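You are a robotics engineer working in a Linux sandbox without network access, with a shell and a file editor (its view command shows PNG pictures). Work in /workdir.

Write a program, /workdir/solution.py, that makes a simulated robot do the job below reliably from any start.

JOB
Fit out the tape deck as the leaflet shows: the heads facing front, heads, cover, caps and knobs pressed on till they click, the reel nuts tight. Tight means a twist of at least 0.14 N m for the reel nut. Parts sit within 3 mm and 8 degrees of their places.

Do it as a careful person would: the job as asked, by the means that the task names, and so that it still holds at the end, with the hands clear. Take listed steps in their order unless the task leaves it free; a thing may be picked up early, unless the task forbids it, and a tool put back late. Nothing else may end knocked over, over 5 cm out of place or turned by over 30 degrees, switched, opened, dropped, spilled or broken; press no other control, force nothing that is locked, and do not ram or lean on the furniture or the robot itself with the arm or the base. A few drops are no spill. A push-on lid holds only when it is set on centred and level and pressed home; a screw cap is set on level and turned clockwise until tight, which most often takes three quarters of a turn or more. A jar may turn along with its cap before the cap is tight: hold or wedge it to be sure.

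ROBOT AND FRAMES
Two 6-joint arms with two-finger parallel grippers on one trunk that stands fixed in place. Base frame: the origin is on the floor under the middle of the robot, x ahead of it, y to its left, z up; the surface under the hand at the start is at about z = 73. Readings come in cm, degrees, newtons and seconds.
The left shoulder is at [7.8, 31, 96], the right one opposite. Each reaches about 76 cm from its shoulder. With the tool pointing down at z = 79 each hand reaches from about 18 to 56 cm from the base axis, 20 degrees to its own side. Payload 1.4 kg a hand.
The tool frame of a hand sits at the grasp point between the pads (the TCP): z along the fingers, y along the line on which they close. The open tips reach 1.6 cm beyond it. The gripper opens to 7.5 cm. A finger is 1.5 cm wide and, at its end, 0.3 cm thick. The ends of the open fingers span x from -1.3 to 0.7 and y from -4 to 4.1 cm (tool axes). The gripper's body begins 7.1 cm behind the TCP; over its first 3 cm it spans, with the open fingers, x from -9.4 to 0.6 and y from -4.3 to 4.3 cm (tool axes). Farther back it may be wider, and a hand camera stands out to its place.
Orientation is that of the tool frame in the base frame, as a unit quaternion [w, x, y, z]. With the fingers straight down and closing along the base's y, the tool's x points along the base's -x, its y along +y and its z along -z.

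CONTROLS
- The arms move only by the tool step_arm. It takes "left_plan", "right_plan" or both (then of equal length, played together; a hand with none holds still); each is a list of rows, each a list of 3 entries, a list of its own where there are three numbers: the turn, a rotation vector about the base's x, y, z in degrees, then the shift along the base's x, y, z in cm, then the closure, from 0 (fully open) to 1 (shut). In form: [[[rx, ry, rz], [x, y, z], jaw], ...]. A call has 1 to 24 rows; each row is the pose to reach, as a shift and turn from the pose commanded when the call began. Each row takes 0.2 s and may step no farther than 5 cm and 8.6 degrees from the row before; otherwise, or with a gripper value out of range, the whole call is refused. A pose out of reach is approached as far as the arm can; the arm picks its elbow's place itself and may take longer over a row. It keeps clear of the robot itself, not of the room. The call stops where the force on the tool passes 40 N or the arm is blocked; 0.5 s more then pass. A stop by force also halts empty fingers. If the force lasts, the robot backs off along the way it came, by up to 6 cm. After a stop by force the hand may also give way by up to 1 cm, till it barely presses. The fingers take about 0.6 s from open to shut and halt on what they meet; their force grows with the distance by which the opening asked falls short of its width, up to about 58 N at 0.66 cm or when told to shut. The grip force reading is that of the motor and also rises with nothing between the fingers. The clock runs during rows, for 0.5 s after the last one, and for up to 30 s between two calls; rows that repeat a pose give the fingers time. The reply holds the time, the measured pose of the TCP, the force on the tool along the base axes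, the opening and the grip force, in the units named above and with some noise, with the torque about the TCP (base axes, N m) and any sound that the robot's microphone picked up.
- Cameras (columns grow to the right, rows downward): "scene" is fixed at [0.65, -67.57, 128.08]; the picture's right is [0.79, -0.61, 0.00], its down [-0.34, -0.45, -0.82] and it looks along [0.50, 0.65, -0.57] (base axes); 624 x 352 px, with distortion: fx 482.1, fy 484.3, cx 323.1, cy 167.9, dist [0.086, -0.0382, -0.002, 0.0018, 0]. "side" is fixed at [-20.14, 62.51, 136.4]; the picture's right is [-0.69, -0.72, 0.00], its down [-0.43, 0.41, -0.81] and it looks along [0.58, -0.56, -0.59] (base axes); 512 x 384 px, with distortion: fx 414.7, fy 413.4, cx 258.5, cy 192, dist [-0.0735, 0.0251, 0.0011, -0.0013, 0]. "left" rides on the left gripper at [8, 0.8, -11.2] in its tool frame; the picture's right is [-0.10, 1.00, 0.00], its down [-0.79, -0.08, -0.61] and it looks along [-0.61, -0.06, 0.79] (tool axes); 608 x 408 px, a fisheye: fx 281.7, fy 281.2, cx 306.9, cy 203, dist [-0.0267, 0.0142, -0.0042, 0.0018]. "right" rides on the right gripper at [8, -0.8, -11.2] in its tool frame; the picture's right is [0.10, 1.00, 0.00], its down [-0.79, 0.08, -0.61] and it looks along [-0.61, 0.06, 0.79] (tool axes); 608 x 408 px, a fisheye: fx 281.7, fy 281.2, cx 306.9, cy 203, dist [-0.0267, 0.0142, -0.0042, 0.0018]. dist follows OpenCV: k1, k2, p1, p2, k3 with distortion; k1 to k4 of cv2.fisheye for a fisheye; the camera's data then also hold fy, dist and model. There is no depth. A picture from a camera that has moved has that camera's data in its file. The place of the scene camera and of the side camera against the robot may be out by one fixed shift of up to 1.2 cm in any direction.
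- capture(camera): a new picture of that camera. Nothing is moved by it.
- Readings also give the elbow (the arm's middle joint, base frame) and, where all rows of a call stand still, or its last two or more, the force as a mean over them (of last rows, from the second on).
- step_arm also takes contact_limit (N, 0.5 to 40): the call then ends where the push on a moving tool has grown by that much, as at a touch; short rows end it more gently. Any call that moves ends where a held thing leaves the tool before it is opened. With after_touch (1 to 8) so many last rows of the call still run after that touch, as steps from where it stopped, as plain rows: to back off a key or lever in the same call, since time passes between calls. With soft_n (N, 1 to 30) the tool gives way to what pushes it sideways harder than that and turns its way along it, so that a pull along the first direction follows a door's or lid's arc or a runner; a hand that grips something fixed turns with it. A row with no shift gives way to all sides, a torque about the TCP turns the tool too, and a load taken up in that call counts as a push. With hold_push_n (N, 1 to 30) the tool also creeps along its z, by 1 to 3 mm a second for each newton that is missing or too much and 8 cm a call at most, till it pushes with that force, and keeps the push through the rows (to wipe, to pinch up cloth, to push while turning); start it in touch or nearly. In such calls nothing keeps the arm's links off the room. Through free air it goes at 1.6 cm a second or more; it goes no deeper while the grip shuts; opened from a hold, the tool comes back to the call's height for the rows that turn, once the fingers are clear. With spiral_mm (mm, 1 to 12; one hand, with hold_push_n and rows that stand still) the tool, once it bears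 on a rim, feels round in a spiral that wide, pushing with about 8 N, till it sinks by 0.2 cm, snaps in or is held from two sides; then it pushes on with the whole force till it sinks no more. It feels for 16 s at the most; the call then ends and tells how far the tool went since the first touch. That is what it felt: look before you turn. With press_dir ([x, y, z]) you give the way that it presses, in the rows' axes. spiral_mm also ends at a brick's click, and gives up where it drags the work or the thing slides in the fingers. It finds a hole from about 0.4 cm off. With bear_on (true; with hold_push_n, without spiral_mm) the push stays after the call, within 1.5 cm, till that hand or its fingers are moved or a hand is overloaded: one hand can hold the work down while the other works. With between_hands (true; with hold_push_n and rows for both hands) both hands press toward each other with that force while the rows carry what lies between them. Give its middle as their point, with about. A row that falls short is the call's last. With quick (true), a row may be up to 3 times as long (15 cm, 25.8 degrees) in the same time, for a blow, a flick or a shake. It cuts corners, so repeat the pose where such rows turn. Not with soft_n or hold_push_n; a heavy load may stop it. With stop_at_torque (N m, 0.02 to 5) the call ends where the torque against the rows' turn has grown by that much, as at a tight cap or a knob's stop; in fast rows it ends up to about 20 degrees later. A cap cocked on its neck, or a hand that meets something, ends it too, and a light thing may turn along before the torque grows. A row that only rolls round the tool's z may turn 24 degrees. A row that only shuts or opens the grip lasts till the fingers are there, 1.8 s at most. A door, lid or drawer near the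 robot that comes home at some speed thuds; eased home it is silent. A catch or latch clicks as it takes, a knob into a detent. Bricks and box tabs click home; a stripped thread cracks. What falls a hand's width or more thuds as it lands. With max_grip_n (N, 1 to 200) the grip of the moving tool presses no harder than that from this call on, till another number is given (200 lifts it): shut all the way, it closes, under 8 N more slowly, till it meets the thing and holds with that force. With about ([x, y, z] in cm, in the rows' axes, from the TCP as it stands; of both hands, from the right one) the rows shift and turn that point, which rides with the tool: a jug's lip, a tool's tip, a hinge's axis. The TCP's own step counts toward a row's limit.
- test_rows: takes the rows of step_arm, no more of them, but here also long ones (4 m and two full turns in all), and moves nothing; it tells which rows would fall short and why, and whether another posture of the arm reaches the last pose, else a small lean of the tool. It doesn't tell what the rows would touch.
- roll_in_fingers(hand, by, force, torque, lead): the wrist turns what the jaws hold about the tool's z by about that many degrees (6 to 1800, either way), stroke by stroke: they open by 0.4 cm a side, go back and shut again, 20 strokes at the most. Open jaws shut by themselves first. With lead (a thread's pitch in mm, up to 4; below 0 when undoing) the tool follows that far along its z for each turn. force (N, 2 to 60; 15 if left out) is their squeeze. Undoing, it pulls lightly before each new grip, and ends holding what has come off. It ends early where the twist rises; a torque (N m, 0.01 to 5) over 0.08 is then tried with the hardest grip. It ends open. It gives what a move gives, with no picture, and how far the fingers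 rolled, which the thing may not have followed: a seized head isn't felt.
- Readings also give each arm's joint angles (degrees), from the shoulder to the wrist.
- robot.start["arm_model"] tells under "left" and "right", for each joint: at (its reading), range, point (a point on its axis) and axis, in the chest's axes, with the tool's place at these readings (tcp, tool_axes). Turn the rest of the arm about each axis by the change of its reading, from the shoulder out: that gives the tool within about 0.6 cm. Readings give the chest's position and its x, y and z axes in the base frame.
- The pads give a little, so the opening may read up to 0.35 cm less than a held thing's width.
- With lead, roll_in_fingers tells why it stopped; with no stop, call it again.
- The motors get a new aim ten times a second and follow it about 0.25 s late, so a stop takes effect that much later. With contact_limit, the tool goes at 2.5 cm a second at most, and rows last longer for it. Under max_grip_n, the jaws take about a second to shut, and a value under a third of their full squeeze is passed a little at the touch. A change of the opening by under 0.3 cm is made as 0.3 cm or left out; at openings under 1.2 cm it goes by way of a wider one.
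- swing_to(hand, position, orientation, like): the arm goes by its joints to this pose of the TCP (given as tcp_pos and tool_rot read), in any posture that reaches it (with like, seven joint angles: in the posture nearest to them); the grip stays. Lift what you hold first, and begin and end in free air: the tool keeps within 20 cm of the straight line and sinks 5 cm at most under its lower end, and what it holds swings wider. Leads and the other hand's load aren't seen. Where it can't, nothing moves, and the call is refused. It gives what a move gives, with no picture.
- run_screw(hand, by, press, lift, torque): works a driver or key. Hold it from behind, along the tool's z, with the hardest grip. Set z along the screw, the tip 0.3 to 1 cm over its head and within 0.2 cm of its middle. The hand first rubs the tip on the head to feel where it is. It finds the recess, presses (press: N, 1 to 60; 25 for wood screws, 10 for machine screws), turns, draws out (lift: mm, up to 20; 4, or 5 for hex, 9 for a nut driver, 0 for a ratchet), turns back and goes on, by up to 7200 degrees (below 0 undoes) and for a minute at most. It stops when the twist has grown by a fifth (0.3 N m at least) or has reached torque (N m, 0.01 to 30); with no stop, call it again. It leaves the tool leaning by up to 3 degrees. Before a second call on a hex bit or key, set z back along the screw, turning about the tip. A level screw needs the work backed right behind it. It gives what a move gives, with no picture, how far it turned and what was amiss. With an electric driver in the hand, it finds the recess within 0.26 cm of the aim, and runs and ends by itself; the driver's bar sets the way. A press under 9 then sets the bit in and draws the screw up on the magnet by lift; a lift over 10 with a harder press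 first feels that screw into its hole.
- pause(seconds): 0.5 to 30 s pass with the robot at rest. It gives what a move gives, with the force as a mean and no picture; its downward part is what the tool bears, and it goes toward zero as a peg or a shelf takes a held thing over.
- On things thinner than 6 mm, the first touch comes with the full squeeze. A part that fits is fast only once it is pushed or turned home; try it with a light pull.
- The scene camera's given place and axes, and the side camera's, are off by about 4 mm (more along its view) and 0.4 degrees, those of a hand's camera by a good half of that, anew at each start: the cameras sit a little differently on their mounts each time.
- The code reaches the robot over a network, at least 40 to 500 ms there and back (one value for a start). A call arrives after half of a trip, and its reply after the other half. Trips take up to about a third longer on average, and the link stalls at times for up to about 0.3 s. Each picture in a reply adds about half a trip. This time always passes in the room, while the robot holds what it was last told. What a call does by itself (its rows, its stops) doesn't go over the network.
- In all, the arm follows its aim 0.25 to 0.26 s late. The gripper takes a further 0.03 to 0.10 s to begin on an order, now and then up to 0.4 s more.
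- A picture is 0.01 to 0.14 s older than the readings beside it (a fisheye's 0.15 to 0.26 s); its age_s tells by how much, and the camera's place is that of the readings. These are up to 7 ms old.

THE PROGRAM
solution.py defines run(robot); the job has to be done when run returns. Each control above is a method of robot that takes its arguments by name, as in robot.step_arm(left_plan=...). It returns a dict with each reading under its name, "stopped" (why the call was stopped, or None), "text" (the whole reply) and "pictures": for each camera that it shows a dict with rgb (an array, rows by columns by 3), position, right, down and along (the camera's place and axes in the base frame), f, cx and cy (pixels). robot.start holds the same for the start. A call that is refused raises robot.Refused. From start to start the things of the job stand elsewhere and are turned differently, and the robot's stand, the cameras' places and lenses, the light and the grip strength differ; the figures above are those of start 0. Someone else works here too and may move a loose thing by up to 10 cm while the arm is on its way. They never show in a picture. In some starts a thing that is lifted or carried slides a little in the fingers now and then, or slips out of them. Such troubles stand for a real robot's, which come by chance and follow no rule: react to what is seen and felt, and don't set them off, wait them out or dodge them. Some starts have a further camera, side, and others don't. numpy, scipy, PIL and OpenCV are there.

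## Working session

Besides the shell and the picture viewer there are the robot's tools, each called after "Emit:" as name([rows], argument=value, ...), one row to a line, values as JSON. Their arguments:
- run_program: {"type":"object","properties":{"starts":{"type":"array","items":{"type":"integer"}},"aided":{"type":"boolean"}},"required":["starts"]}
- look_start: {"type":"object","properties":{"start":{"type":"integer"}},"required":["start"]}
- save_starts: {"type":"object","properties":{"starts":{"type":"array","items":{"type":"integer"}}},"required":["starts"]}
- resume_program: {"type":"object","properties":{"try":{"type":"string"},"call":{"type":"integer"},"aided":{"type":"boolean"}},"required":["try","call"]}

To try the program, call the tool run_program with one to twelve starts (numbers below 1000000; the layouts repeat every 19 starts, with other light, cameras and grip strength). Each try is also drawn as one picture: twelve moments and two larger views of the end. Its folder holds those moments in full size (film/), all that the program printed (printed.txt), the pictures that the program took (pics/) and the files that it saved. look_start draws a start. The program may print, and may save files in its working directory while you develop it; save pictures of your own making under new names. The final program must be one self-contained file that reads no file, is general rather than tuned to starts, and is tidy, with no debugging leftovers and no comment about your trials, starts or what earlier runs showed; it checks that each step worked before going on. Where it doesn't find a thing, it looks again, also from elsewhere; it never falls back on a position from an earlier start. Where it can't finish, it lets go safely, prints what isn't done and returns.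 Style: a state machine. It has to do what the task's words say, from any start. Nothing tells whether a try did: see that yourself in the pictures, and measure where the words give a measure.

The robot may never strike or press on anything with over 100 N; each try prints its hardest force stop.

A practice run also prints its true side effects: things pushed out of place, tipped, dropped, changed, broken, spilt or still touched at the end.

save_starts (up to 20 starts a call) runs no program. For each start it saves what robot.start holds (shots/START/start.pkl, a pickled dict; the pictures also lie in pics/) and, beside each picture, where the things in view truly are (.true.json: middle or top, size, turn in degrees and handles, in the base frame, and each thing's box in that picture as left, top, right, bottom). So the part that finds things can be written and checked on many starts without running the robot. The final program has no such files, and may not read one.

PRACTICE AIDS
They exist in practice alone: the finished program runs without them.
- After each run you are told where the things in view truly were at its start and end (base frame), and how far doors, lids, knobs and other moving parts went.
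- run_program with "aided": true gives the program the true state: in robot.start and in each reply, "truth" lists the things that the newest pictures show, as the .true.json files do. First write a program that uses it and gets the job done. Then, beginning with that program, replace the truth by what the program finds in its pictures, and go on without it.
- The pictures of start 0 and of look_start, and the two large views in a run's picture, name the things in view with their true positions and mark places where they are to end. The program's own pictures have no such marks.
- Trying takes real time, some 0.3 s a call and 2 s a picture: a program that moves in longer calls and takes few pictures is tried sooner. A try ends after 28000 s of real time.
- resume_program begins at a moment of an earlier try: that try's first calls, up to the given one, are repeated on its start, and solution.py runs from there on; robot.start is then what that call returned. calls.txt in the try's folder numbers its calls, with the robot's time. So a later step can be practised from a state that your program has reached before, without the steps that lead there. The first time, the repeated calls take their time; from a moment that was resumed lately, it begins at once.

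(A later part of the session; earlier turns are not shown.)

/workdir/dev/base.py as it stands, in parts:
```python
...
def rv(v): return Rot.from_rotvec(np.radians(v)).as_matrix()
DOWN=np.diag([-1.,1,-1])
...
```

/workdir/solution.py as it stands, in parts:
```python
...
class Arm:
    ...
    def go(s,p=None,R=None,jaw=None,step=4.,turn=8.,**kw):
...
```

View /workdir/v/a.png

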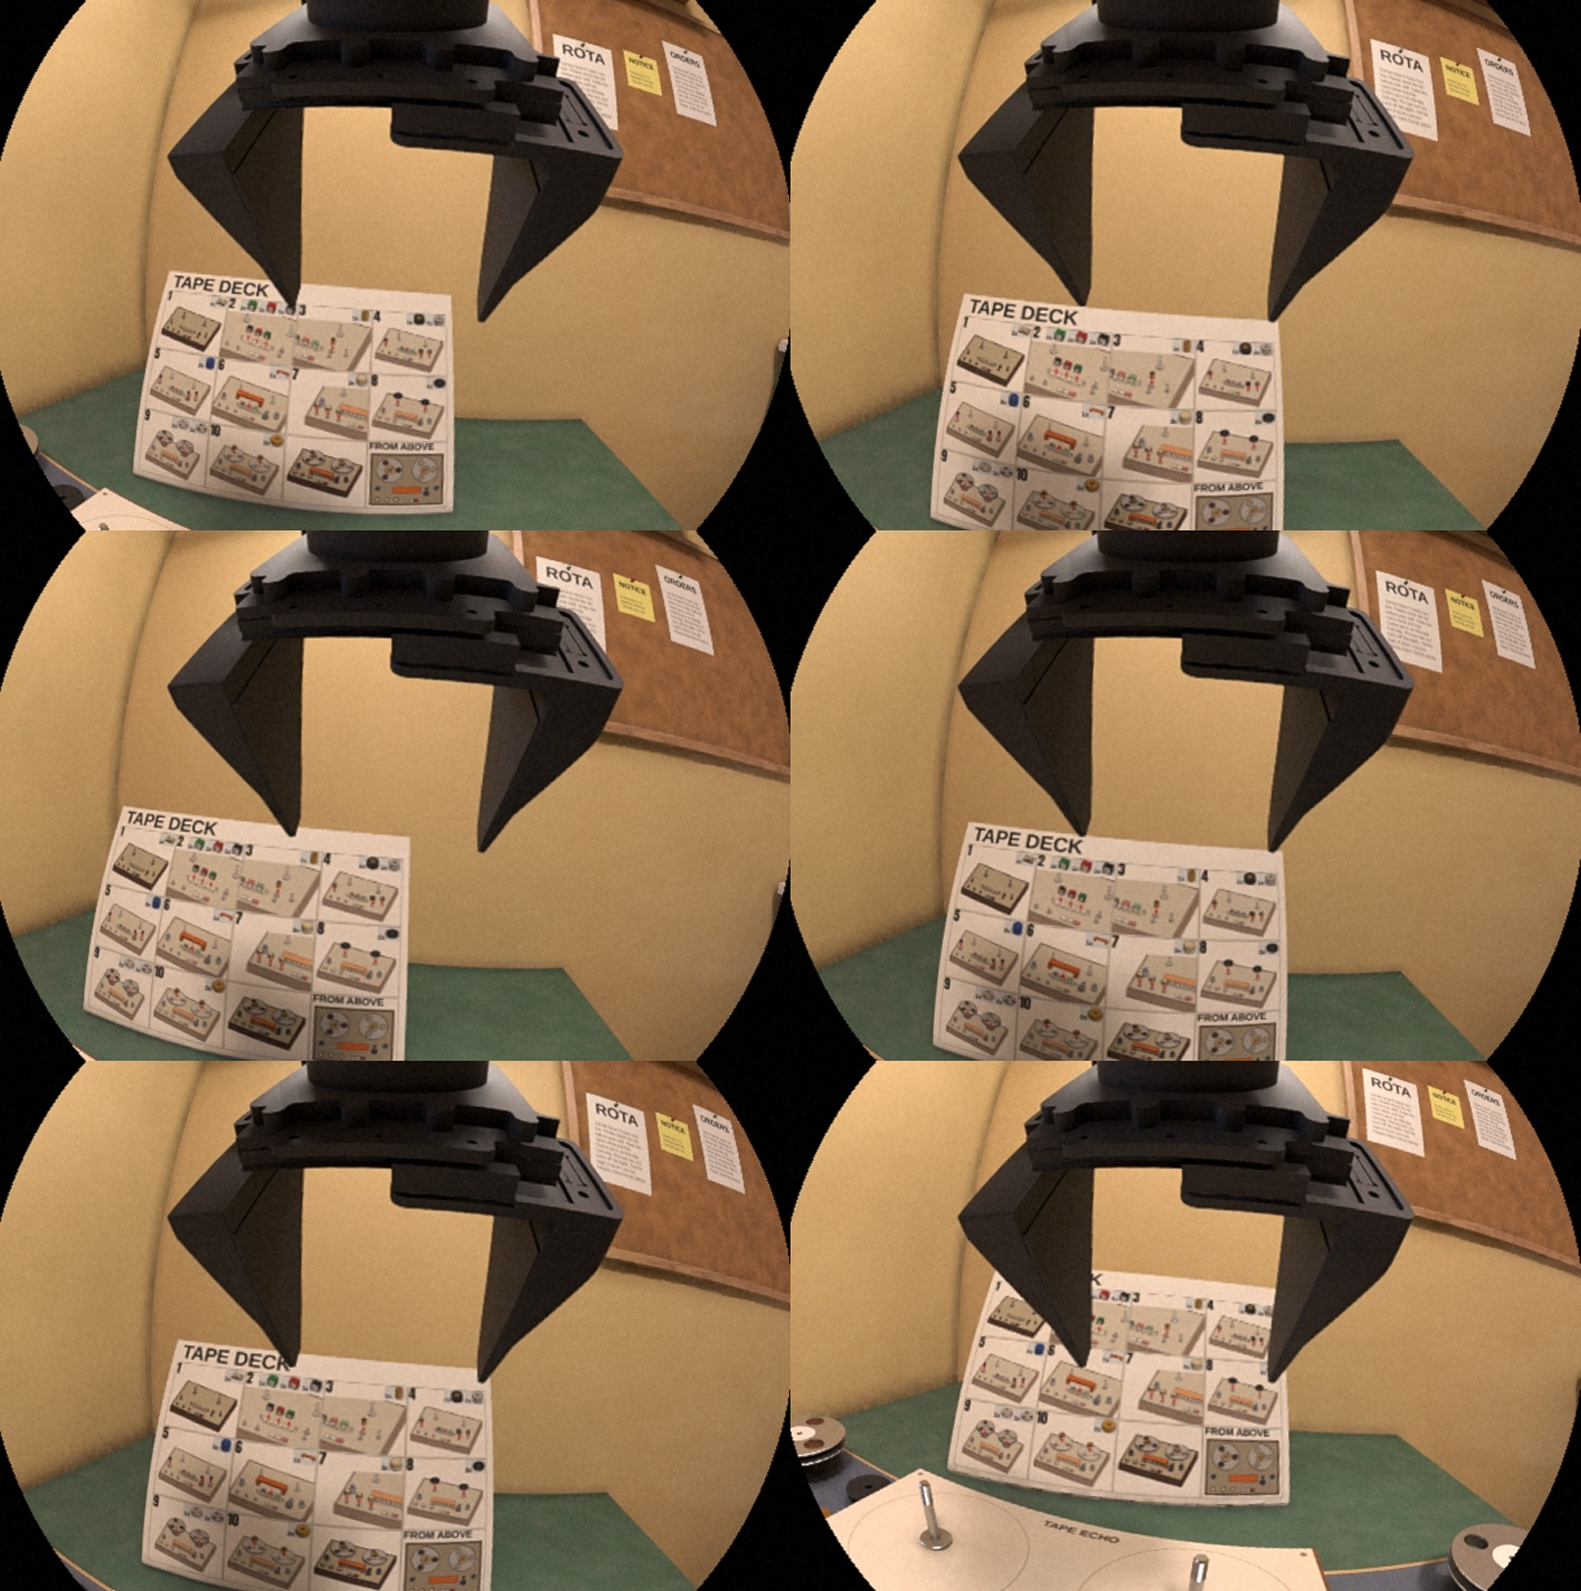

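```bash
cd /workdir; cat > dev/geo.py <<'E'
import numpy as np, cv2, json
from scipy.spatial.transform import Rotation as Rot
class Cam:
    def __init__(s,d):
        s.p=np.array(d['position'],float)
        R=np.array([d['right'],d['down'],d['along']],float).T
        u,_,v=np.linalg.svd(R); s.R=u@v
        s.f=np.array([d['f'],d.get('fy',d['f'])]); s.c=np.array([d['cx'],d['cy']]); s.k=np.array(d.get('dist',[0]*5),float); s.fish=d.get('model')=='fisheye'
        s.K=np.array([[s.f[0],0,s.c[0]],[0,s.f[1],s.c[1]],[0,0,1]])
    def proj(s,P):
        X=(np.asarray(P,float)-s.p)@s.R
        k=s.k
        if s.fish:
            r=np.hypot(X[...,0],X[...,1])+1e-12; t=np.arctan2(r,X[...,2]); t2=t*t
            d=t*(1+t2*(k[0]+t2*(k[1]+t2*(k[2]+t2*k[3]))))
            return X[...,:2]*(d/r)[...,None]*s.f+s.c
        x=X[...,0]/X[...,2]; y=X[...,1]/X[...,2]; r2=x*x+y*y
        g=1+r2*(k[0]+r2*(k[1]+r2*k[4]))
        return np.stack([x*g+2*k[2]*x*y+k[3]*(r2+2*x*x), y*g+k[2]*(r2+2*y*y)+2*k[3]*x*y],-1)*s.f+s.c
    def ray(s,uv):
        uv=np.asarray(uv,float); sh=uv.shape[:-1]
        if s.fish:
            m=(uv-s.c)/s.f; d=np.linalg.norm(m,axis=-1)+1e-12; t=d.copy(); k=s.k
            for _ in range(8):
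                t2=t*t; t=d/(1+t2*(k[0]+t2*(k[1]+t2*(k[2]+t2*k[3]))))
            X=np.concatenate([m*(np.sin(t)/d)[...,None],np.cos(t)[...,None]],-1)
        else:
            m=cv2.undistortPoints(uv.reshape(-1,1,2),s.K,s.k).reshape(*sh,2)
            X=np.concatenate([m,np.ones(sh+(1,))],-1); X/=np.linalg.norm(X,axis=-1,keepdims=True)
        return X@s.R.T
    def onz(s,uv,z):
        r=s.ray(uv); return s.p+r*((z-s.p[2])/r[...,2])[...,None]
def load(f):
    return cv2.imread(f+'.png'),Cam(json.load(open(f+'.json')))
def tri(cams,uvs):
    A=np.zeros((3,3)); b=np.zeros(3)
    for c,uv in zip(cams,uvs):
        r=c.ray(uv); M=np.eye(3)-np.outer(r,r); A+=M; b+=M@c.p
    return np.linalg.solve(A,b)
def ortho(im,cam,x0,x1,y0,y1,z,res=20):
    # picture up = +x, picture right = -y
    xs=np.arange(x1,x0,-1/res); ys=np.arange(y1,y0,-1/res)
    P=np.stack(np.broadcast_arrays(xs[:,None],ys[None,:],z),-1).astype(float)
    uv=cam.proj(P).astype(np.float32)
    return cv2.remap(im,uv[...,0],uv[...,1],cv2.INTER_CUBIC)
class Kin:
    def __init__(s,m,chest):
        I=[0,1,3,4,5,6]
        s.q0=np.array(m['at'])[I]; s.rng=np.array(m['range'])[I]; s.pt=np.array(m['point'])[I]+chest
        a=np.array(m['axis'])[I]; s.ax=a/np.linalg.norm(a,axis=1,keepdims=True)
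        s.tcp=np.array(m['tcp'])+chest; u,_,v=np.linalg.svd(np.array(m['tool_axes']).T); s.R0=u@v
    def fk(s,q,full=False):
        R=np.eye(3); t=np.zeros(3); pts=[];axs=[]
        for i in range(6):
            pts.append(R@s.pt[i]+t); axs.append(R@s.ax[i])
            Ri=Rot.from_rotvec(s.ax[i]*np.radians(q[i]-s.q0[i])).as_matrix()
            t=R@(s.pt[i]-Ri@s.pt[i])+t; R=R@Ri
        p=R@s.tcp+t
        if full: return p,R@s.R0,np.array(pts),np.array(axs)
        return p,R@s.R0
    def ik(s,p,R,q=None):
        q=s.q0.copy() if q is None else np.array(q,float)
        for it in range(60):
            pc,Rc,pts,axs=s.fk(q,True)
            e=np.r_[p-pc,20*Rot.from_matrix(R@Rc.T).as_rotvec()]
            if np.linalg.norm(e)<1e-3: break
            J=np.vstack([np.cross(axs,pc-pts).T,20*axs.T])
            dq=np.linalg.solve(J.T@J+0.5*np.eye(6),J.T@e); dq*=min(1,0.4/np.abs(dq).max())
            q=np.clip(q+np.degrees(dq),s.rng[:,0],s.rng[:,1])
        return q,np.linalg.norm(e)
E
python3 - <<'E'
import sys; sys.path.insert(0,'dev')
from geo import *; from base import *
d=pickle.load(open('shots/0/start.pkl','rb'))
K=Kin(d['arm_model']['right'],np.array(d['chest position']))
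print(K.fk([34.8, 26.9, 64.8, 87.7, 89.8, 34.5]))
print(K.fk([38.9, 54.7, 16.6, 64.4, 118.4, 26.8]))
# reach for tilts
for z in [75,80,85,90]:
  for tilt in [0,10,20,30,40,50]:
    ok=[r for r in range(10,80) if K.ik(np.array([6+r,-30,z]),rv([0,-tilt,0])@DOWN)[1]<0.05]
    print(z,tilt,ok[0],ok[-1])
c=[load(f'runs/003_start0/pics/{n}')[1] for n in ['004_right','017_right']]
def u(x,y,ox,oy): return [607-(x-ox)/1.3,407-(y-oy)/1.3]
print(tri(c,[u(452,512,0,0),u(1289,1503,790,1061)]),tri(c,[u(134,472,0,0),u(948,1467,790,1061)]),tri(c,[u(169,272,0,0),u(996,1272,790,1061)]))
E
```

```text
(array([ 33.47829584,  -7.78235524, 100.74453131]), array([[-0.99996458, -0.00521207,  0.00660817],
       [-0.00515403,  0.99994827,  0.00876894],
       [-0.00665353,  0.00873457, -0.99993972]]))
(array([ 55.05639835,   1.67770977, 105.5943067 ]), array([[-0.62965972, -0.01107055,  0.77679217],
       [ 0.00162099,  0.99987756,  0.01556384],
       [-0.77686936,  0.0110591 , -0.62956468]]))
75 0 10 49
75 10 10 53
75 20 14 57
75 30 19 61
75 40 23 65
75 50 26 69
80 0 10 48
80 10 10 52
80 20 10 57
80 30 15 61
80 40 21 65
80 50 26 69
85 0 10 47
85 10 10 51
85 20 10 56
85 30 10 60
85 40 12 64
85 50 21 68
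90 0 10 45
90 10 10 50
90 20 10 54
90 30 10 59
90 40 10 63
90 50 14 67
[ 72.38467492 -11.04172534  73.52463741] [65.85996067 28.83140246 75.05739089] [85.37998333 34.38950638 98.98129248]
```

```bash
cd /workdir; cat > /tmp/e1.py <<'E'
import sys; sys.path.insert(0,'/workdir/dev')
from geo import *; from base import *
def run(robot):
    for side,sg in (('right',-1),('left',1)):
        A=Arm(robot,side); K=Kin(robot.start['arm_model'][side],np.array(robot.start['chest position']))
        home=(A.p.copy(),A.R.copy())
        for p,tilt in [([45,2+sg*14,95],35),([63,2+sg*13,91],50),([62,2+sg*5,91],55),([60,2+sg*5,84],45),([60,2+sg*13,84],45),([66,2+sg*10,97],60),([45,2+sg*14,95],35)]:
            R=rv([0,0,-sg*15])@rv([0,-tilt,0])@DOWN
            q,e=K.ik(np.array(p,float),R)
            print(p,q.round(),e)
            if e<0.05:
                A.go(p,R); robot.capture(camera=side)
        A.go(*home)
E
cp /tmp/e1.py solution.py
```

```text
(no output)
```

Emit:
run_program(starts=[12], aided=true)

```text
start 12: the program ran to its end; ended at 25 s after 30 calls; force stops 0; side effects: none; picture: runs/004_start12/film.png
truly, at the start (base frame, cm): tape deck middle [38.8, 0.5, 78.7], turned 177.0 degrees; reel table middle [51.2, 22.1, 74.7], turned 112.0 degrees; full tape reel middle [47.4, 38.2, 77.7], turned -90.0 degrees; reel table middle [50.8, -23.9, 74.7], turned -74.0 degrees; empty tape reel middle [47.4, -32.8, 77.7], turned -90.0 degrees; guide roller middle [27.7, 48.6, 73.8], turned 92.0 degrees; guide roller middle [39.7, -43.1, 73.8], turned -99.0 degrees; pinch roller middle [36.6, -24.7, 74.7], turned 102.0 degrees; capstan sleeve middle [26.5, -33.9, 75.0], turned -85.0 degrees; reel nut middle [41.9, 25.5, 74.7],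 turned -90.0 degrees; reel nut middle [41.9, -20.1, 74.7], turned -90.0 degrees; roller cap middle [34.9, 30.7, 74.7], turned -90.0 degrees; roller cap middle [28.7, -19.5, 74.7], turned -90.0 degrees; roller cap middle [27.6, -26.6, 74.7], turned 151.0 degrees; control knob middle [34.9, 36.5, 74.7], turned -90.0 degrees; control knob middle [33.8, 43.7, 74.7], turned 54.0 degrees
truly, at the end (base frame, cm): tape deck middle [38.8, 0.5, 78.7], turned 177.0 degrees; reel table middle [51.2, 22.1, 74.7], turned 112.0 degrees; full tape reel middle [47.4, 38.2, 77.7], turned -90.0 degrees; reel table middle [50.8, -23.9, 74.7], turned -74.0 degrees; empty tape reel middle [47.4, -32.8, 77.7], turned -90.0 degrees; guide roller middle [27.7, 48.6, 73.8], turned 92.0 degrees; guide roller middle [39.7, -43.1, 73.8], turned -99.0 degrees; pinch roller middle [36.6, -24.7, 74.7], turned 102.0 degrees; capstan sleeve middle [26.5, -33.9, 75.0], turned -85.0 degrees; reel nut middle [41.9, 25.5, 74.7], turned -90.0 degrees; reel nut middle [41.9, -20.1, 74.7], turned -90.0 degrees; roller cap middle [34.9, 30.7, 74.7], turned -90.0 degrees; roller cap middle [28.7, -19.5, 74.7], turned -90.0 degrees; roller cap middle [27.6, -26.6, 74.7], turned 151.0 degrees; control knob middle [34.9, 36.5, 74.7], turned -90.0 degrees; control knob middle [33.8, 43.7, 74.7], turned 54.0 degrees
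60. -3. 84.] err [0.08 0.1  0.31] [-0.3 -0.5 -0.1] F [-1.9, -0.7, 1.1] q [28.7, 52.1, 0.0, 69.7, 13.7, 100.1, 9.5] w 7.5 None
[60, -11, 84] [20. 45. 84.  6. 94.  4.] 0.0004479689300401551
right t 6.9 cmd [ 60. -11.  84.] err [-0.08  0.19 -0.25] [-0.3  0.3 -0.5] F [5.9, 2.4, -1.2] q [20.5, 45.1, 0.0, 83.6, 6.8, 94.3, 4.1] w 7.5 None
[66, -8, 97] [21. 44. 65. 11. 96.  3.] 0.00044254389474071473
right t 8.4 cmd [66. -8. 97.] err [0.15 0.08 0.29] [ 0.4 -0.1 -0. ] F [-9.2, -3.3, -1.4] q [21.3, 43.9, 0.0, 64.3, 11.7, 95.3, 3.5] w 7.5 None
[45, -12, 95] [ 26.  13. 101.  32.  96.   9.] 2.614778526635451e-05
right t 10.3 cmd [ 45. -12.  95.] err [ 0.1  -0.14  0.23] [-0.1 -0.1  0.2] F [5.2, 1.5, 0.7] q [26.1, 13.3, 0.0, 100.1, 32.0, 96.4, 8.9] w 7.5 None
right t 12.0 cmd [ 30.66 -24.92  97.82] err [ 0.07  0.04 -0.01] [-0.6 -0.2 -0.2] F [3.9, 0.1, 1.1] q [10.1, 4.8, 0.0, 100.0, 74.9, 90.2, 10.1] w 7.5 None
[45, 16, 95] [ 21.  10. 105.  30.  93.   5.] 0.00041667207118889016
left t 14.0 cmd [45. 16. 95.] err [-0.11 -0.28  0.06] [ 0.  -0.1 -0.4] F [-1.0, 0.6, 0.9] q [21.0, 9.8, 0.0, 104.9, 30.4, 93.3, 4.5] w 7.5 None
[63, 15, 91] [15. 40. 79. 11. 90. -0.] 0.00067884926278021
left t 15.7 cmd [63. 15. 91.] err [0.04 0.07 0.06] [-0.1  0.3  0.3] F [-7.9, 1.2, 0.1] q [14.6, 40.1, 0.0, 78.1, 12.0, 89.8, 0.0] w 7.5 None
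[62, 7, 91] [24. 41. 80.  4. 97.  5.] 0.00010643306819651181
left t 17.1 cmd [62.  7. 91.] err [-0.01 -0.05 -0.06] [-0.1  0.3 -0.2] F [-0.4, 0.3, 1.4] q [23.9, 41.4, 0.0, 79.3, 4.8, 96.9, 5.2] w 7.5 None
[60, 7, 84] [24. 48. 78.  9. 97.  7.] 7.727134620548966e-05
left t 18.2 cmd [60.  7. 84.] err [0.11 0.21 0.06] [-0.  -0.6  0.1] F [-6.8, 3.9, 1.1] q [24.3, 47.8, 0.0, 78.6, 8.6, 96.8, 6.5] w 7.5 None
[60, 15, 84] [16. 42. 89.  4. 90.  0.] 4.059441314144266e-05
left t 19.5 cmd [60. 15. 84.] err [-0.14  0.05 -0.29] [-0.1  0.2  0.5] F [7.1, -1.3, -1.4] q [15.7, 42.2, 0.0, 89.1, 3.9, 90.8, 0.9] w 7.5 None
[66, 12, 97] [17. 40. 71.  9. 92.  1.] 6.762697977343124e-05
left t 21.0 cmd [66. 12. 97.] err [0.06 0.04 0.37] [-0.2 -0.1 -0.2] F [-8.2, 2.7, -0.3] q [17.0, 40.0, 0.0, 70.8, 8.9, 91.4, 1.0] w 7.5 None
[45, 16, 95] [ 21.  10. 105.  30.  93.   5.] 0.00041667207118889016
left t 23.0 cmd [45. 16. 95.] err [ 0.18 -0.05 -0.04] [-0.1 -0.2 -0.2] F [-1.7, 0.7, -1.7] q [20.5, 10.1, 0.0, 104.7, 30.1, 93.1, 4.3] w 7.5 None
left t 25.1 cmd [30.1  39.1  99.88] err [ 0.03 -0.05  0.17] [-0.2 -0.2  0.1] F [-4.9, -1.6, -2.0] q [-17.5, 6.0, 0.0, 93.6, 80.4, 90.3, -17.1] w 7.5 None
```

```bash
cd /workdir; python3 - <<'E'
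import cv2, numpy as np,glob
fs=[f for f in sorted(glob.glob('runs/004_start12/pics/*.png')) if '000' not in f]
print(fs)
ims=[cv2.imread(f)[::-1,::-1][60:,80:-80] for f in fs]
sel=[ims[i] for i in [1,3,4,8,10,11]]
im=np.vstack([np.hstack(sel[:2]),np.hstack(sel[2:4]),np.hstack(sel[4:])])
cv2.imwrite('v/a.png',cv2.resize(im,None,fx=1.6,fy=1.6,interpolation=cv2.INTER_CUBIC))
E
```

```text
['runs/004_start12/pics/002_right.png', 'runs/004_start12/pics/004_right.png', 'runs/004_start12/pics/006_right.png', 'runs/004_start12/pics/009_right.png', 'runs/004_start12/pics/011_right.png', 'runs/004_start12/pics/013_right.png', 'runs/004_start12/pics/015_right.png', 'runs/004_start12/pics/019_left.png', 'runs/004_start12/pics/021_left.png', 'runs/004_start12/pics/024_left.png', 'runs/004_start12/pics/026_left.png', 'runs/004_start12/pics/028_left.png', 'runs/004_start12/pics/030_left.png', 'runs/004_start12/pics/033_left.png']
```

View /workdir/v/a.png

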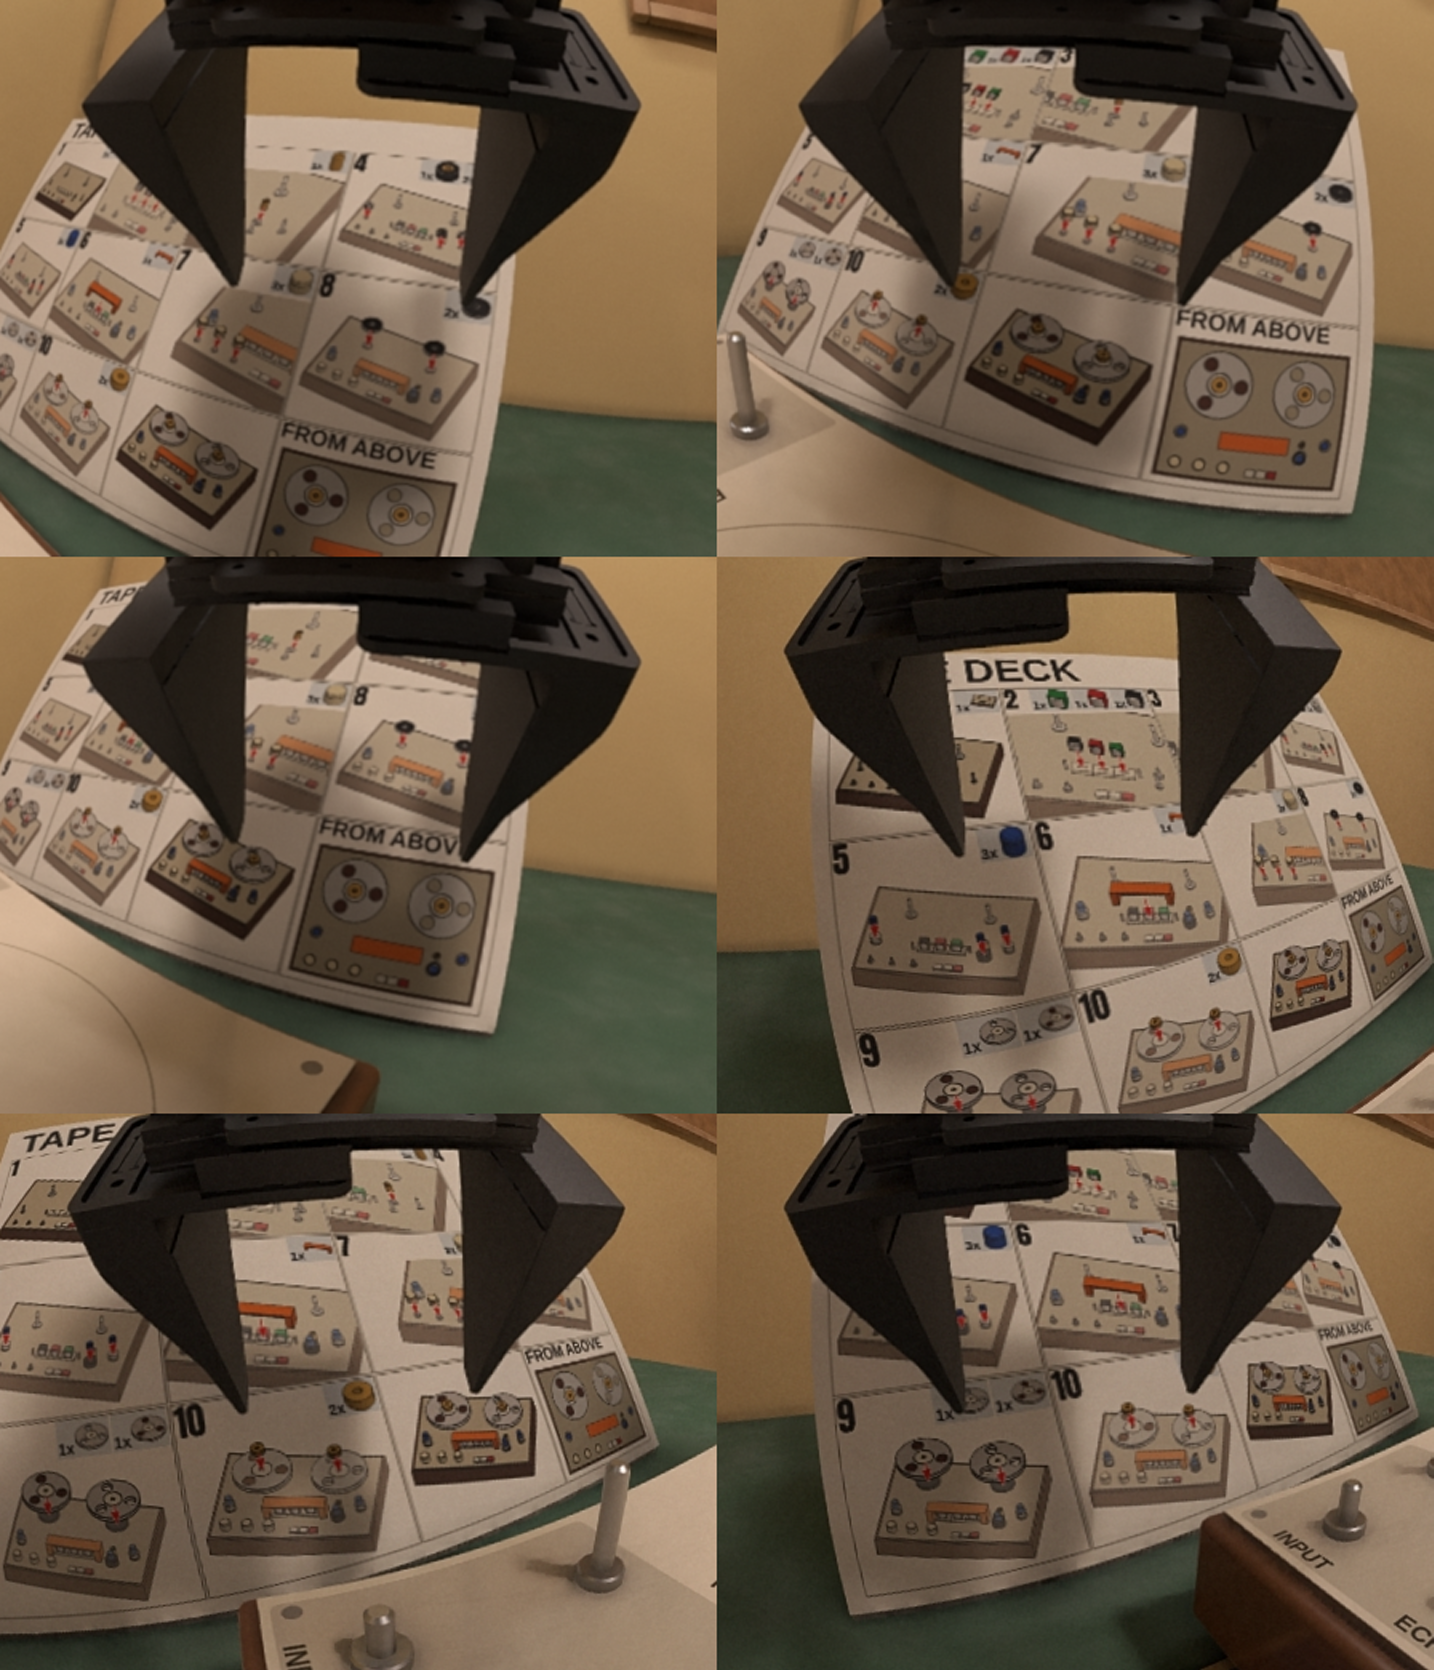

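```bash
cd /workdir; python3 - <<'E'
import cv2, numpy as np,glob
a=cv2.imread('runs/004_start12/pics/030_left.png')[::-1,::-1][170:290,170:450]
b=cv2.imread('runs/004_start12/pics/013_right.png')[::-1,::-1][190:310,170:450]
c=cv2.imread('runs/004_start12/pics/011_right.png')[::-1,::-1][220:340,170:450]
im=np.vstack([a,b,c])
im=np.clip(im*1.5,0,255).astype('uint8')
cv2.imwrite('v/a.png',cv2.resize(im,None,fx=4,fy=4,interpolation=cv2.INTER_CUBIC))
E
```

```text
(no output)
```

View /workdir/v/a.png

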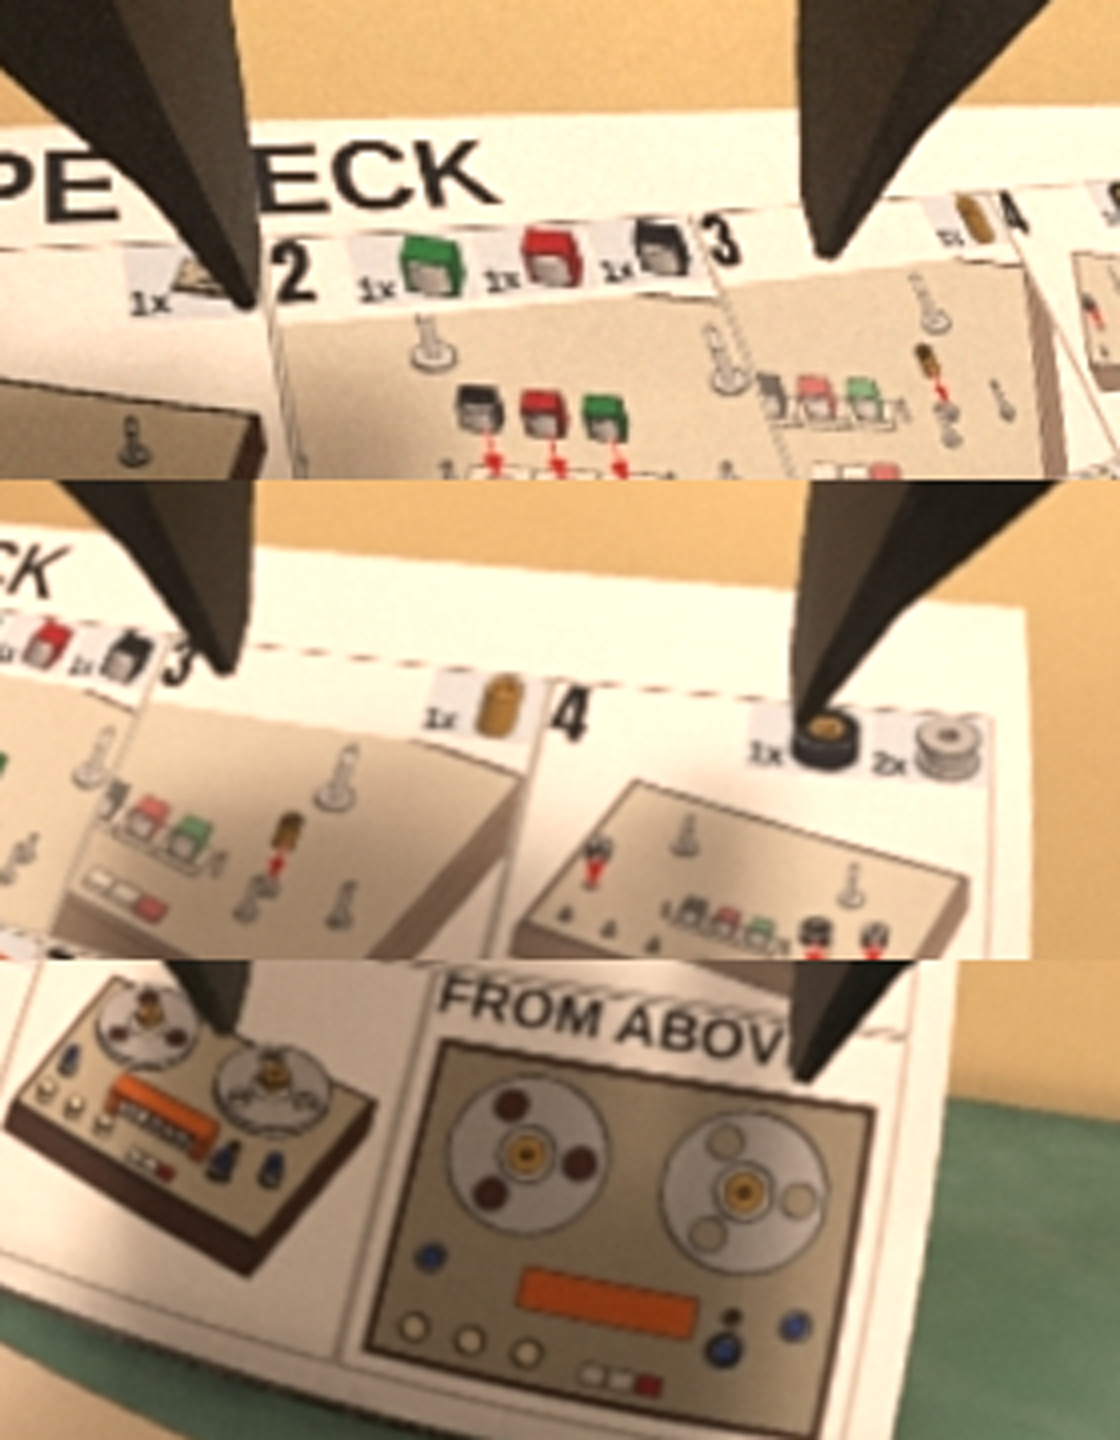

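```bash
cd /workdir; cat > /tmp/e1.py <<'E'
import sys; sys.path.insert(0,'/workdir/dev')
from geo import *; from base import *
def run(robot):
    for side,sg in (('right',-1),('left',1)):
        A=Arm(robot,side); K=Kin(robot.start['arm_model'][side],np.array(robot.start['chest position']))
        home=(A.p.copy(),A.R.copy())
        if side=='right': V=[([42,-24,92],0,0),([38,-19,80],0,0),([50,-18,82],10,0),([38,-31,82],0,0),([54,-28,84],20,0),([45,-5,95],20,20),([42,0,86],10,20),([40,0,86],30,60),([40,7,84],25,20),([40,7,84],0,0),([52,0,88],25,20),([50,7,96],25,30),([45,-5,95],20,20)]
        else: V=[([42,38,92],0,0),([36,33,79],0,0),([36,35,79],30,0),([36,42,79],0,0),([49,33,81],10,0),([52,43,84],20,0),([45,20,95],20,-20),([41,18,86],10,-20),([40,18,85],30,-60),([40,11,84],25,-20),([52,15,88],25,-20),([50,7,96],25,-30),([45,20,95],20,-20)]
        for p,tilt,yaw in V:
            R=rv([0,0,yaw])@rv([0,-tilt,0])@DOWN
            q,e=K.ik(np.array(p,float),R)
            if e<0.05:
                A.go(p,R); A.go(); robot.capture(camera=side)
            else: print('skip',p)
        A.go(*home)
E
cp /tmp/e1.py solution.py
```

```text
(no output)
```

Emit:
run_program(starts=[0], aided=true)

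```text
start 0: the program ran to its end; ended at 78 s after 74 calls; force stops 0; side effects: none; picture: runs/005_start0/film.png
truly, at the start (base frame, cm): tape deck middle [44.4, 7.7, 78.7], turned -90.0 degrees; reel table middle [54.4, 31.2, 74.7], turned -90.0 degrees; full tape reel middle [52.4, 43.2, 77.7], turned -90.0 degrees; reel table middle [45.9, -20.8, 74.7], turned 85.0 degrees; empty tape reel middle [52.4, -27.8, 77.7], turned -90.0 degrees; guide roller middle [47.4, 35.3, 74.7], turned 56.0 degrees; guide roller middle [27.7, -22.9, 74.2], turned -114.0 degrees; pinch roller middle [53.2, -15.5, 74.7], turned 0.0 degrees; capstan sleeve middle [38.7, -16.6, 75.0], turned 85.0 degrees; reel nut middle [46.9, 30.5, 74.7], turned -90.0 degrees; reel nut middle [46.9, -15.1, 74.7], turned -90.0 degrees; roller cap middle [39.9, 35.7, 74.7], turned -90.0 degrees; roller cap middle [33.7, -14.5, 74.7], turned -90.0 degrees; roller cap middle [33.7, -20.3, 74.7], turned -90.0 degrees; control knob middle [39.9, 41.5, 74.7], turned -90.0 degrees; control knob middle [39.9, 47.3, 74.7], turned -90.0 degrees
truly, at the end (base frame, cm): tape deck middle [44.4, 7.7, 78.7], turned -90.0 degrees; reel table middle [54.4, 31.2, 74.7], turned -90.0 degrees; full tape reel middle [52.4, 43.2, 77.7], turned -90.0 degrees; reel table middle [45.9, -20.8, 74.7], turned 85.0 degrees; empty tape reel middle [52.4, -27.8, 77.7], turned -90.0 degrees; guide roller middle [47.4, 35.3, 74.7], turned 56.0 degrees; guide roller middle [27.7, -22.9, 74.2], turned -114.0 degrees; pinch roller middle [53.2, -15.5, 74.7], turned 0.0 degrees; capstan sleeve middle [38.7, -16.6, 75.0], turned 85.0 degrees; reel nut middle [46.9, 30.5, 74.7], turned -90.0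 degrees; reel nut middle [46.9, -15.1, 74.7], turned -90.0 degrees; roller cap middle [39.9, 35.7, 74.7], turned -90.0 degrees; roller cap middle [33.7, -14.5, 74.7], turned -90.0 degrees; roller cap middle [33.7, -20.3, 74.7], turned -90.0 degrees; control knob middle [39.9, 41.5, 74.7], turned -90.0 degrees; control knob middle [39.9, 47.3, 74.7], turned -90.0 degrees
 43.5, 89.2, -4.5] w 7.5 None
left t 52.6 cmd [52. 43. 84.] err [-0.07  0.27 -0.03] [0.4 0.2 0.2] F [-6.5, -2.7, -0.3] q [-16.5, 42.3, 0.0, 78.5, 40.0, 84.9, -15.4] w 7.5 None
left t 53.5 cmd [52. 43. 84.] err [-0.07  0.31  0.  ] [0.4 0.2 0.3] F [-5.3, -1.1, 0.8] q [-16.5, 42.3, 0.0, 78.5, 40.0, 85.0, -15.4] w 7.5 None
left t 56.1 cmd [45. 20. 95.] err [-0.08  0.22 -0.05] [-0.2 -0.1 -0.3] F [0.7, -0.3, -1.3] q [13.8, 19.6, 0.0, 88.3, 52.1, 87.7, -6.1] w 7.5 None
left t 57.1 cmd [45. 20. 95.] err [-0.08  0.2  -0.04] [-0.2 -0.1 -0.3] F [0.9, -1.0, -1.8] q [13.8, 19.6, 0.0, 88.3, 52.1, 87.7, -6.1] w 7.5 None
left t 58.9 cmd [41. 18. 86.] err [0.03 0.35 0.05] [-0.1 -0.1 -0. ] F [-4.4, 0.7, 0.3] q [18.4, 25.9, 0.0, 99.4, 44.5, 89.7, -1.6] w 7.5 None
left t 59.8 cmd [41. 18. 86.] err [0.04 0.34 0.04] [-0.  -0.2  0. ] F [-2.3, 0.1, 0.4] q [18.4, 25.9, 0.0, 99.4, 44.5, 89.7, -1.6] w 7.5 None
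left t 62.2 cmd [40. 18. 85.] err [-0.04  0.12 -0.07] [0.2 0.3 0.1] F [4.1, -1.1, -2.0] q [14.2, 14.4, 0.0, 120.8, 23.3, 69.2, -41.6] w 7.5 None
left t 63.2 cmd [40. 18. 85.] err [-0.04  0.14 -0.07] [0.2 0.3 0.1] F [1.3, -0.9, 0.0] q [14.2, 14.4, 0.0, 120.8, 23.3, 69.2, -41.6] w 7.5 None
left t 65.6 cmd [40. 11. 84.] err [-0.14 -0.2   0.08] [-0.3 -0.2 -0.6] F [-3.8, 1.6, -0.7] q [30.2, 20.2, 0.0, 114.8, 19.9, 93.9, 8.8] w 7.5 None
left t 66.6 cmd [40. 11. 84.] err [-0.13 -0.22  0.09] [-0.4 -0.3 -0.6] F [-2.9, 3.1, -1.0] q [30.2, 20.2, 0.0, 114.8, 19.9, 93.9, 8.8] w 7.5 None
left t 68.6 cmd [52. 15. 88.] err [ 0.09 -0.03  0.09] [ 0.  -0.1  0.2] F [-6.1, 2.1, -0.1] q [18.0, 36.3, 0.0, 80.1, 38.4, 89.3, -1.7] w 7.5 None
left t 69.5 cmd [52. 15. 88.] err [ 0.11 -0.02  0.11] [ 0.1 -0.2  0.2] F [-4.9, 2.0, 0.0] q [18.0, 36.3, 0.0, 80.1, 38.4, 89.4, -1.7] w 7.5 None
left t 71.3 cmd [50.  7. 96.] err [ 0.06  0.14 -0.04] [-0.1 -0.5  0.3] F [-3.4, 2.3, -2.2] q [27.3, 37.8, 0.0, 59.9, 56.8, 89.2, -2.2] w 7.5 None
left t 72.3 cmd [50.  7. 96.] err [ 0.05  0.1  -0.03] [-0.1 -0.7  0.3] F [-5.8, 3.1, -1.4] q [27.4, 37.8, 0.0, 59.9, 56.8, 89.2, -2.2] w 7.5 None
left t 74.3 cmd [45. 20. 95.] err [ 0.23  0.17 -0.09] [0.1 0.  0.5] F [5.3, -0.8, 1.2] q [13.9, 20.4, 0.0, 87.3, 52.3, 88.2, -5.4] w 7.5 None
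left t 75.3 cmd [45. 20. 95.] err [ 0.23  0.18 -0.11] [0.1 0.  0.5] F [4.8, -1.8, 0.6] q [13.9, 20.4, 0.0, 87.3, 52.3, 88.2, -5.4] w 7.5 None
left t 78.1 cmd [27.42 44.13 97.59] err [-0.03 -0.08  0.01] [ 0.  -0.5  0.3] F [-2.9, -1.1, -0.5] q [-28.5, 4.2, 0.0, 101.1, 74.2, 90.3, -27.8] w 7.5 None
```

```bash
cd /workdir; cat > dev/mont.py <<'E'
import cv2, numpy as np,glob,sys,os
def mont(ims,cols,scale=1.,out='v/a.png',labels=None,gain=1.):
    ims=[cv2.resize(np.clip(i*gain,0,255).astype('uint8'),None,fx=scale,fy=scale,interpolation=cv2.INTER_CUBIC) for i in ims]
    h=max(i.shape[0] for i in ims); w=max(i.shape[1] for i in ims)
    rows=(len(ims)+cols-1)//cols
    M=np.zeros((rows*h,cols*w,3),'uint8')
    for k,i in enumerate(ims):
        y,x=k//cols*h,k%cols*w
        M[y:y+i.shape[0],x:x+i.shape[1]]=i if i.ndim==3 else i[...,None]
        if labels: cv2.putText(M,str(labels[k]),(x+3,y+14),0,0.5,(0,255,255),1,cv2.LINE_AA)
    cv2.imwrite(out,M)
E
python3 - <<'E'
import sys; sys.path.insert(0,'dev')
from mont import *
fs=[f for f in sorted(glob.glob('runs/005_start0/pics/*.png')) if '000' not in f]
print([os.path.basename(f) for f in fs])
sel=[0,1,2,3,7,9]
mont([cv2.imread(fs[i])[::-1,::-1][100:,40:-40] for i in sel if i<len(fs)],2,1.6,labels=[os.path.basename(fs[i]) for i in sel])
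E
```

```text
['003_right.png', '007_right.png', '010_right.png', '014_right.png', '017_right.png', '021_right.png', '024_right.png', '028_right.png', '031_right.png', '035_right.png', '038_right.png', '043_left.png', '047_left.png', '050_left.png', '054_left.png', '057_left.png', '061_left.png', '064_left.png', '068_left.png', '071_left.png', '075_left.png', '078_left.png', '082_left.png', '085_left.png']
```

View /workdir/v/a.png

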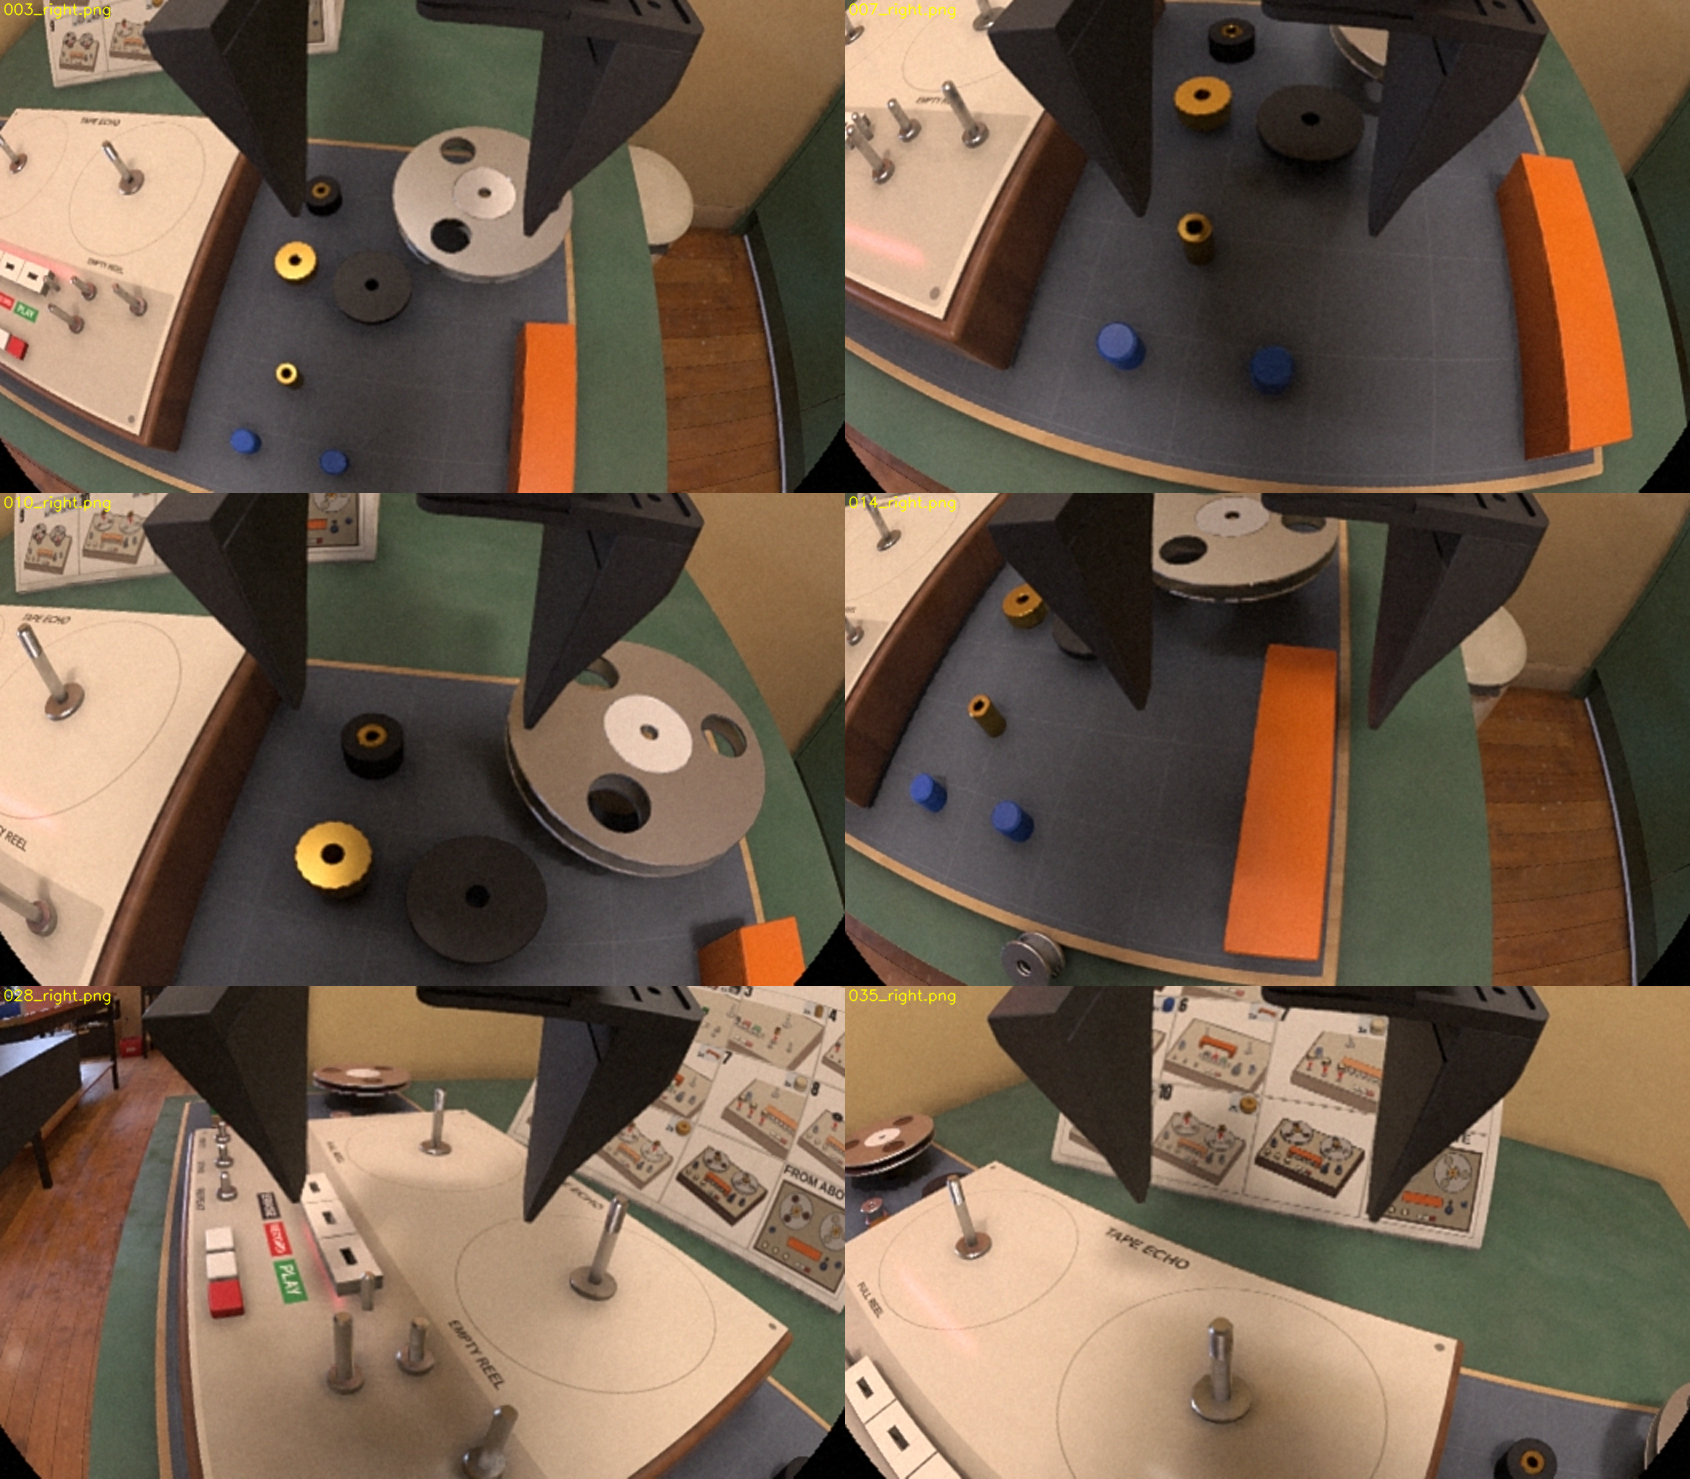

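```bash
cd /workdir; python3 - <<'E'
import sys; sys.path.insert(0,'dev')
from mont import *
fs=[f for f in sorted(glob.glob('runs/005_start0/pics/*.png')) if '000' not in f]
sel=[12,13,15,16,19,20]
mont([cv2.imread(fs[i])[::-1,::-1][100:,40:-40] for i in sel if i<len(fs)],2,1.6,labels=[os.path.basename(fs[i]) for i in sel],gain=1.2)
E
```

```text
(no output)
```

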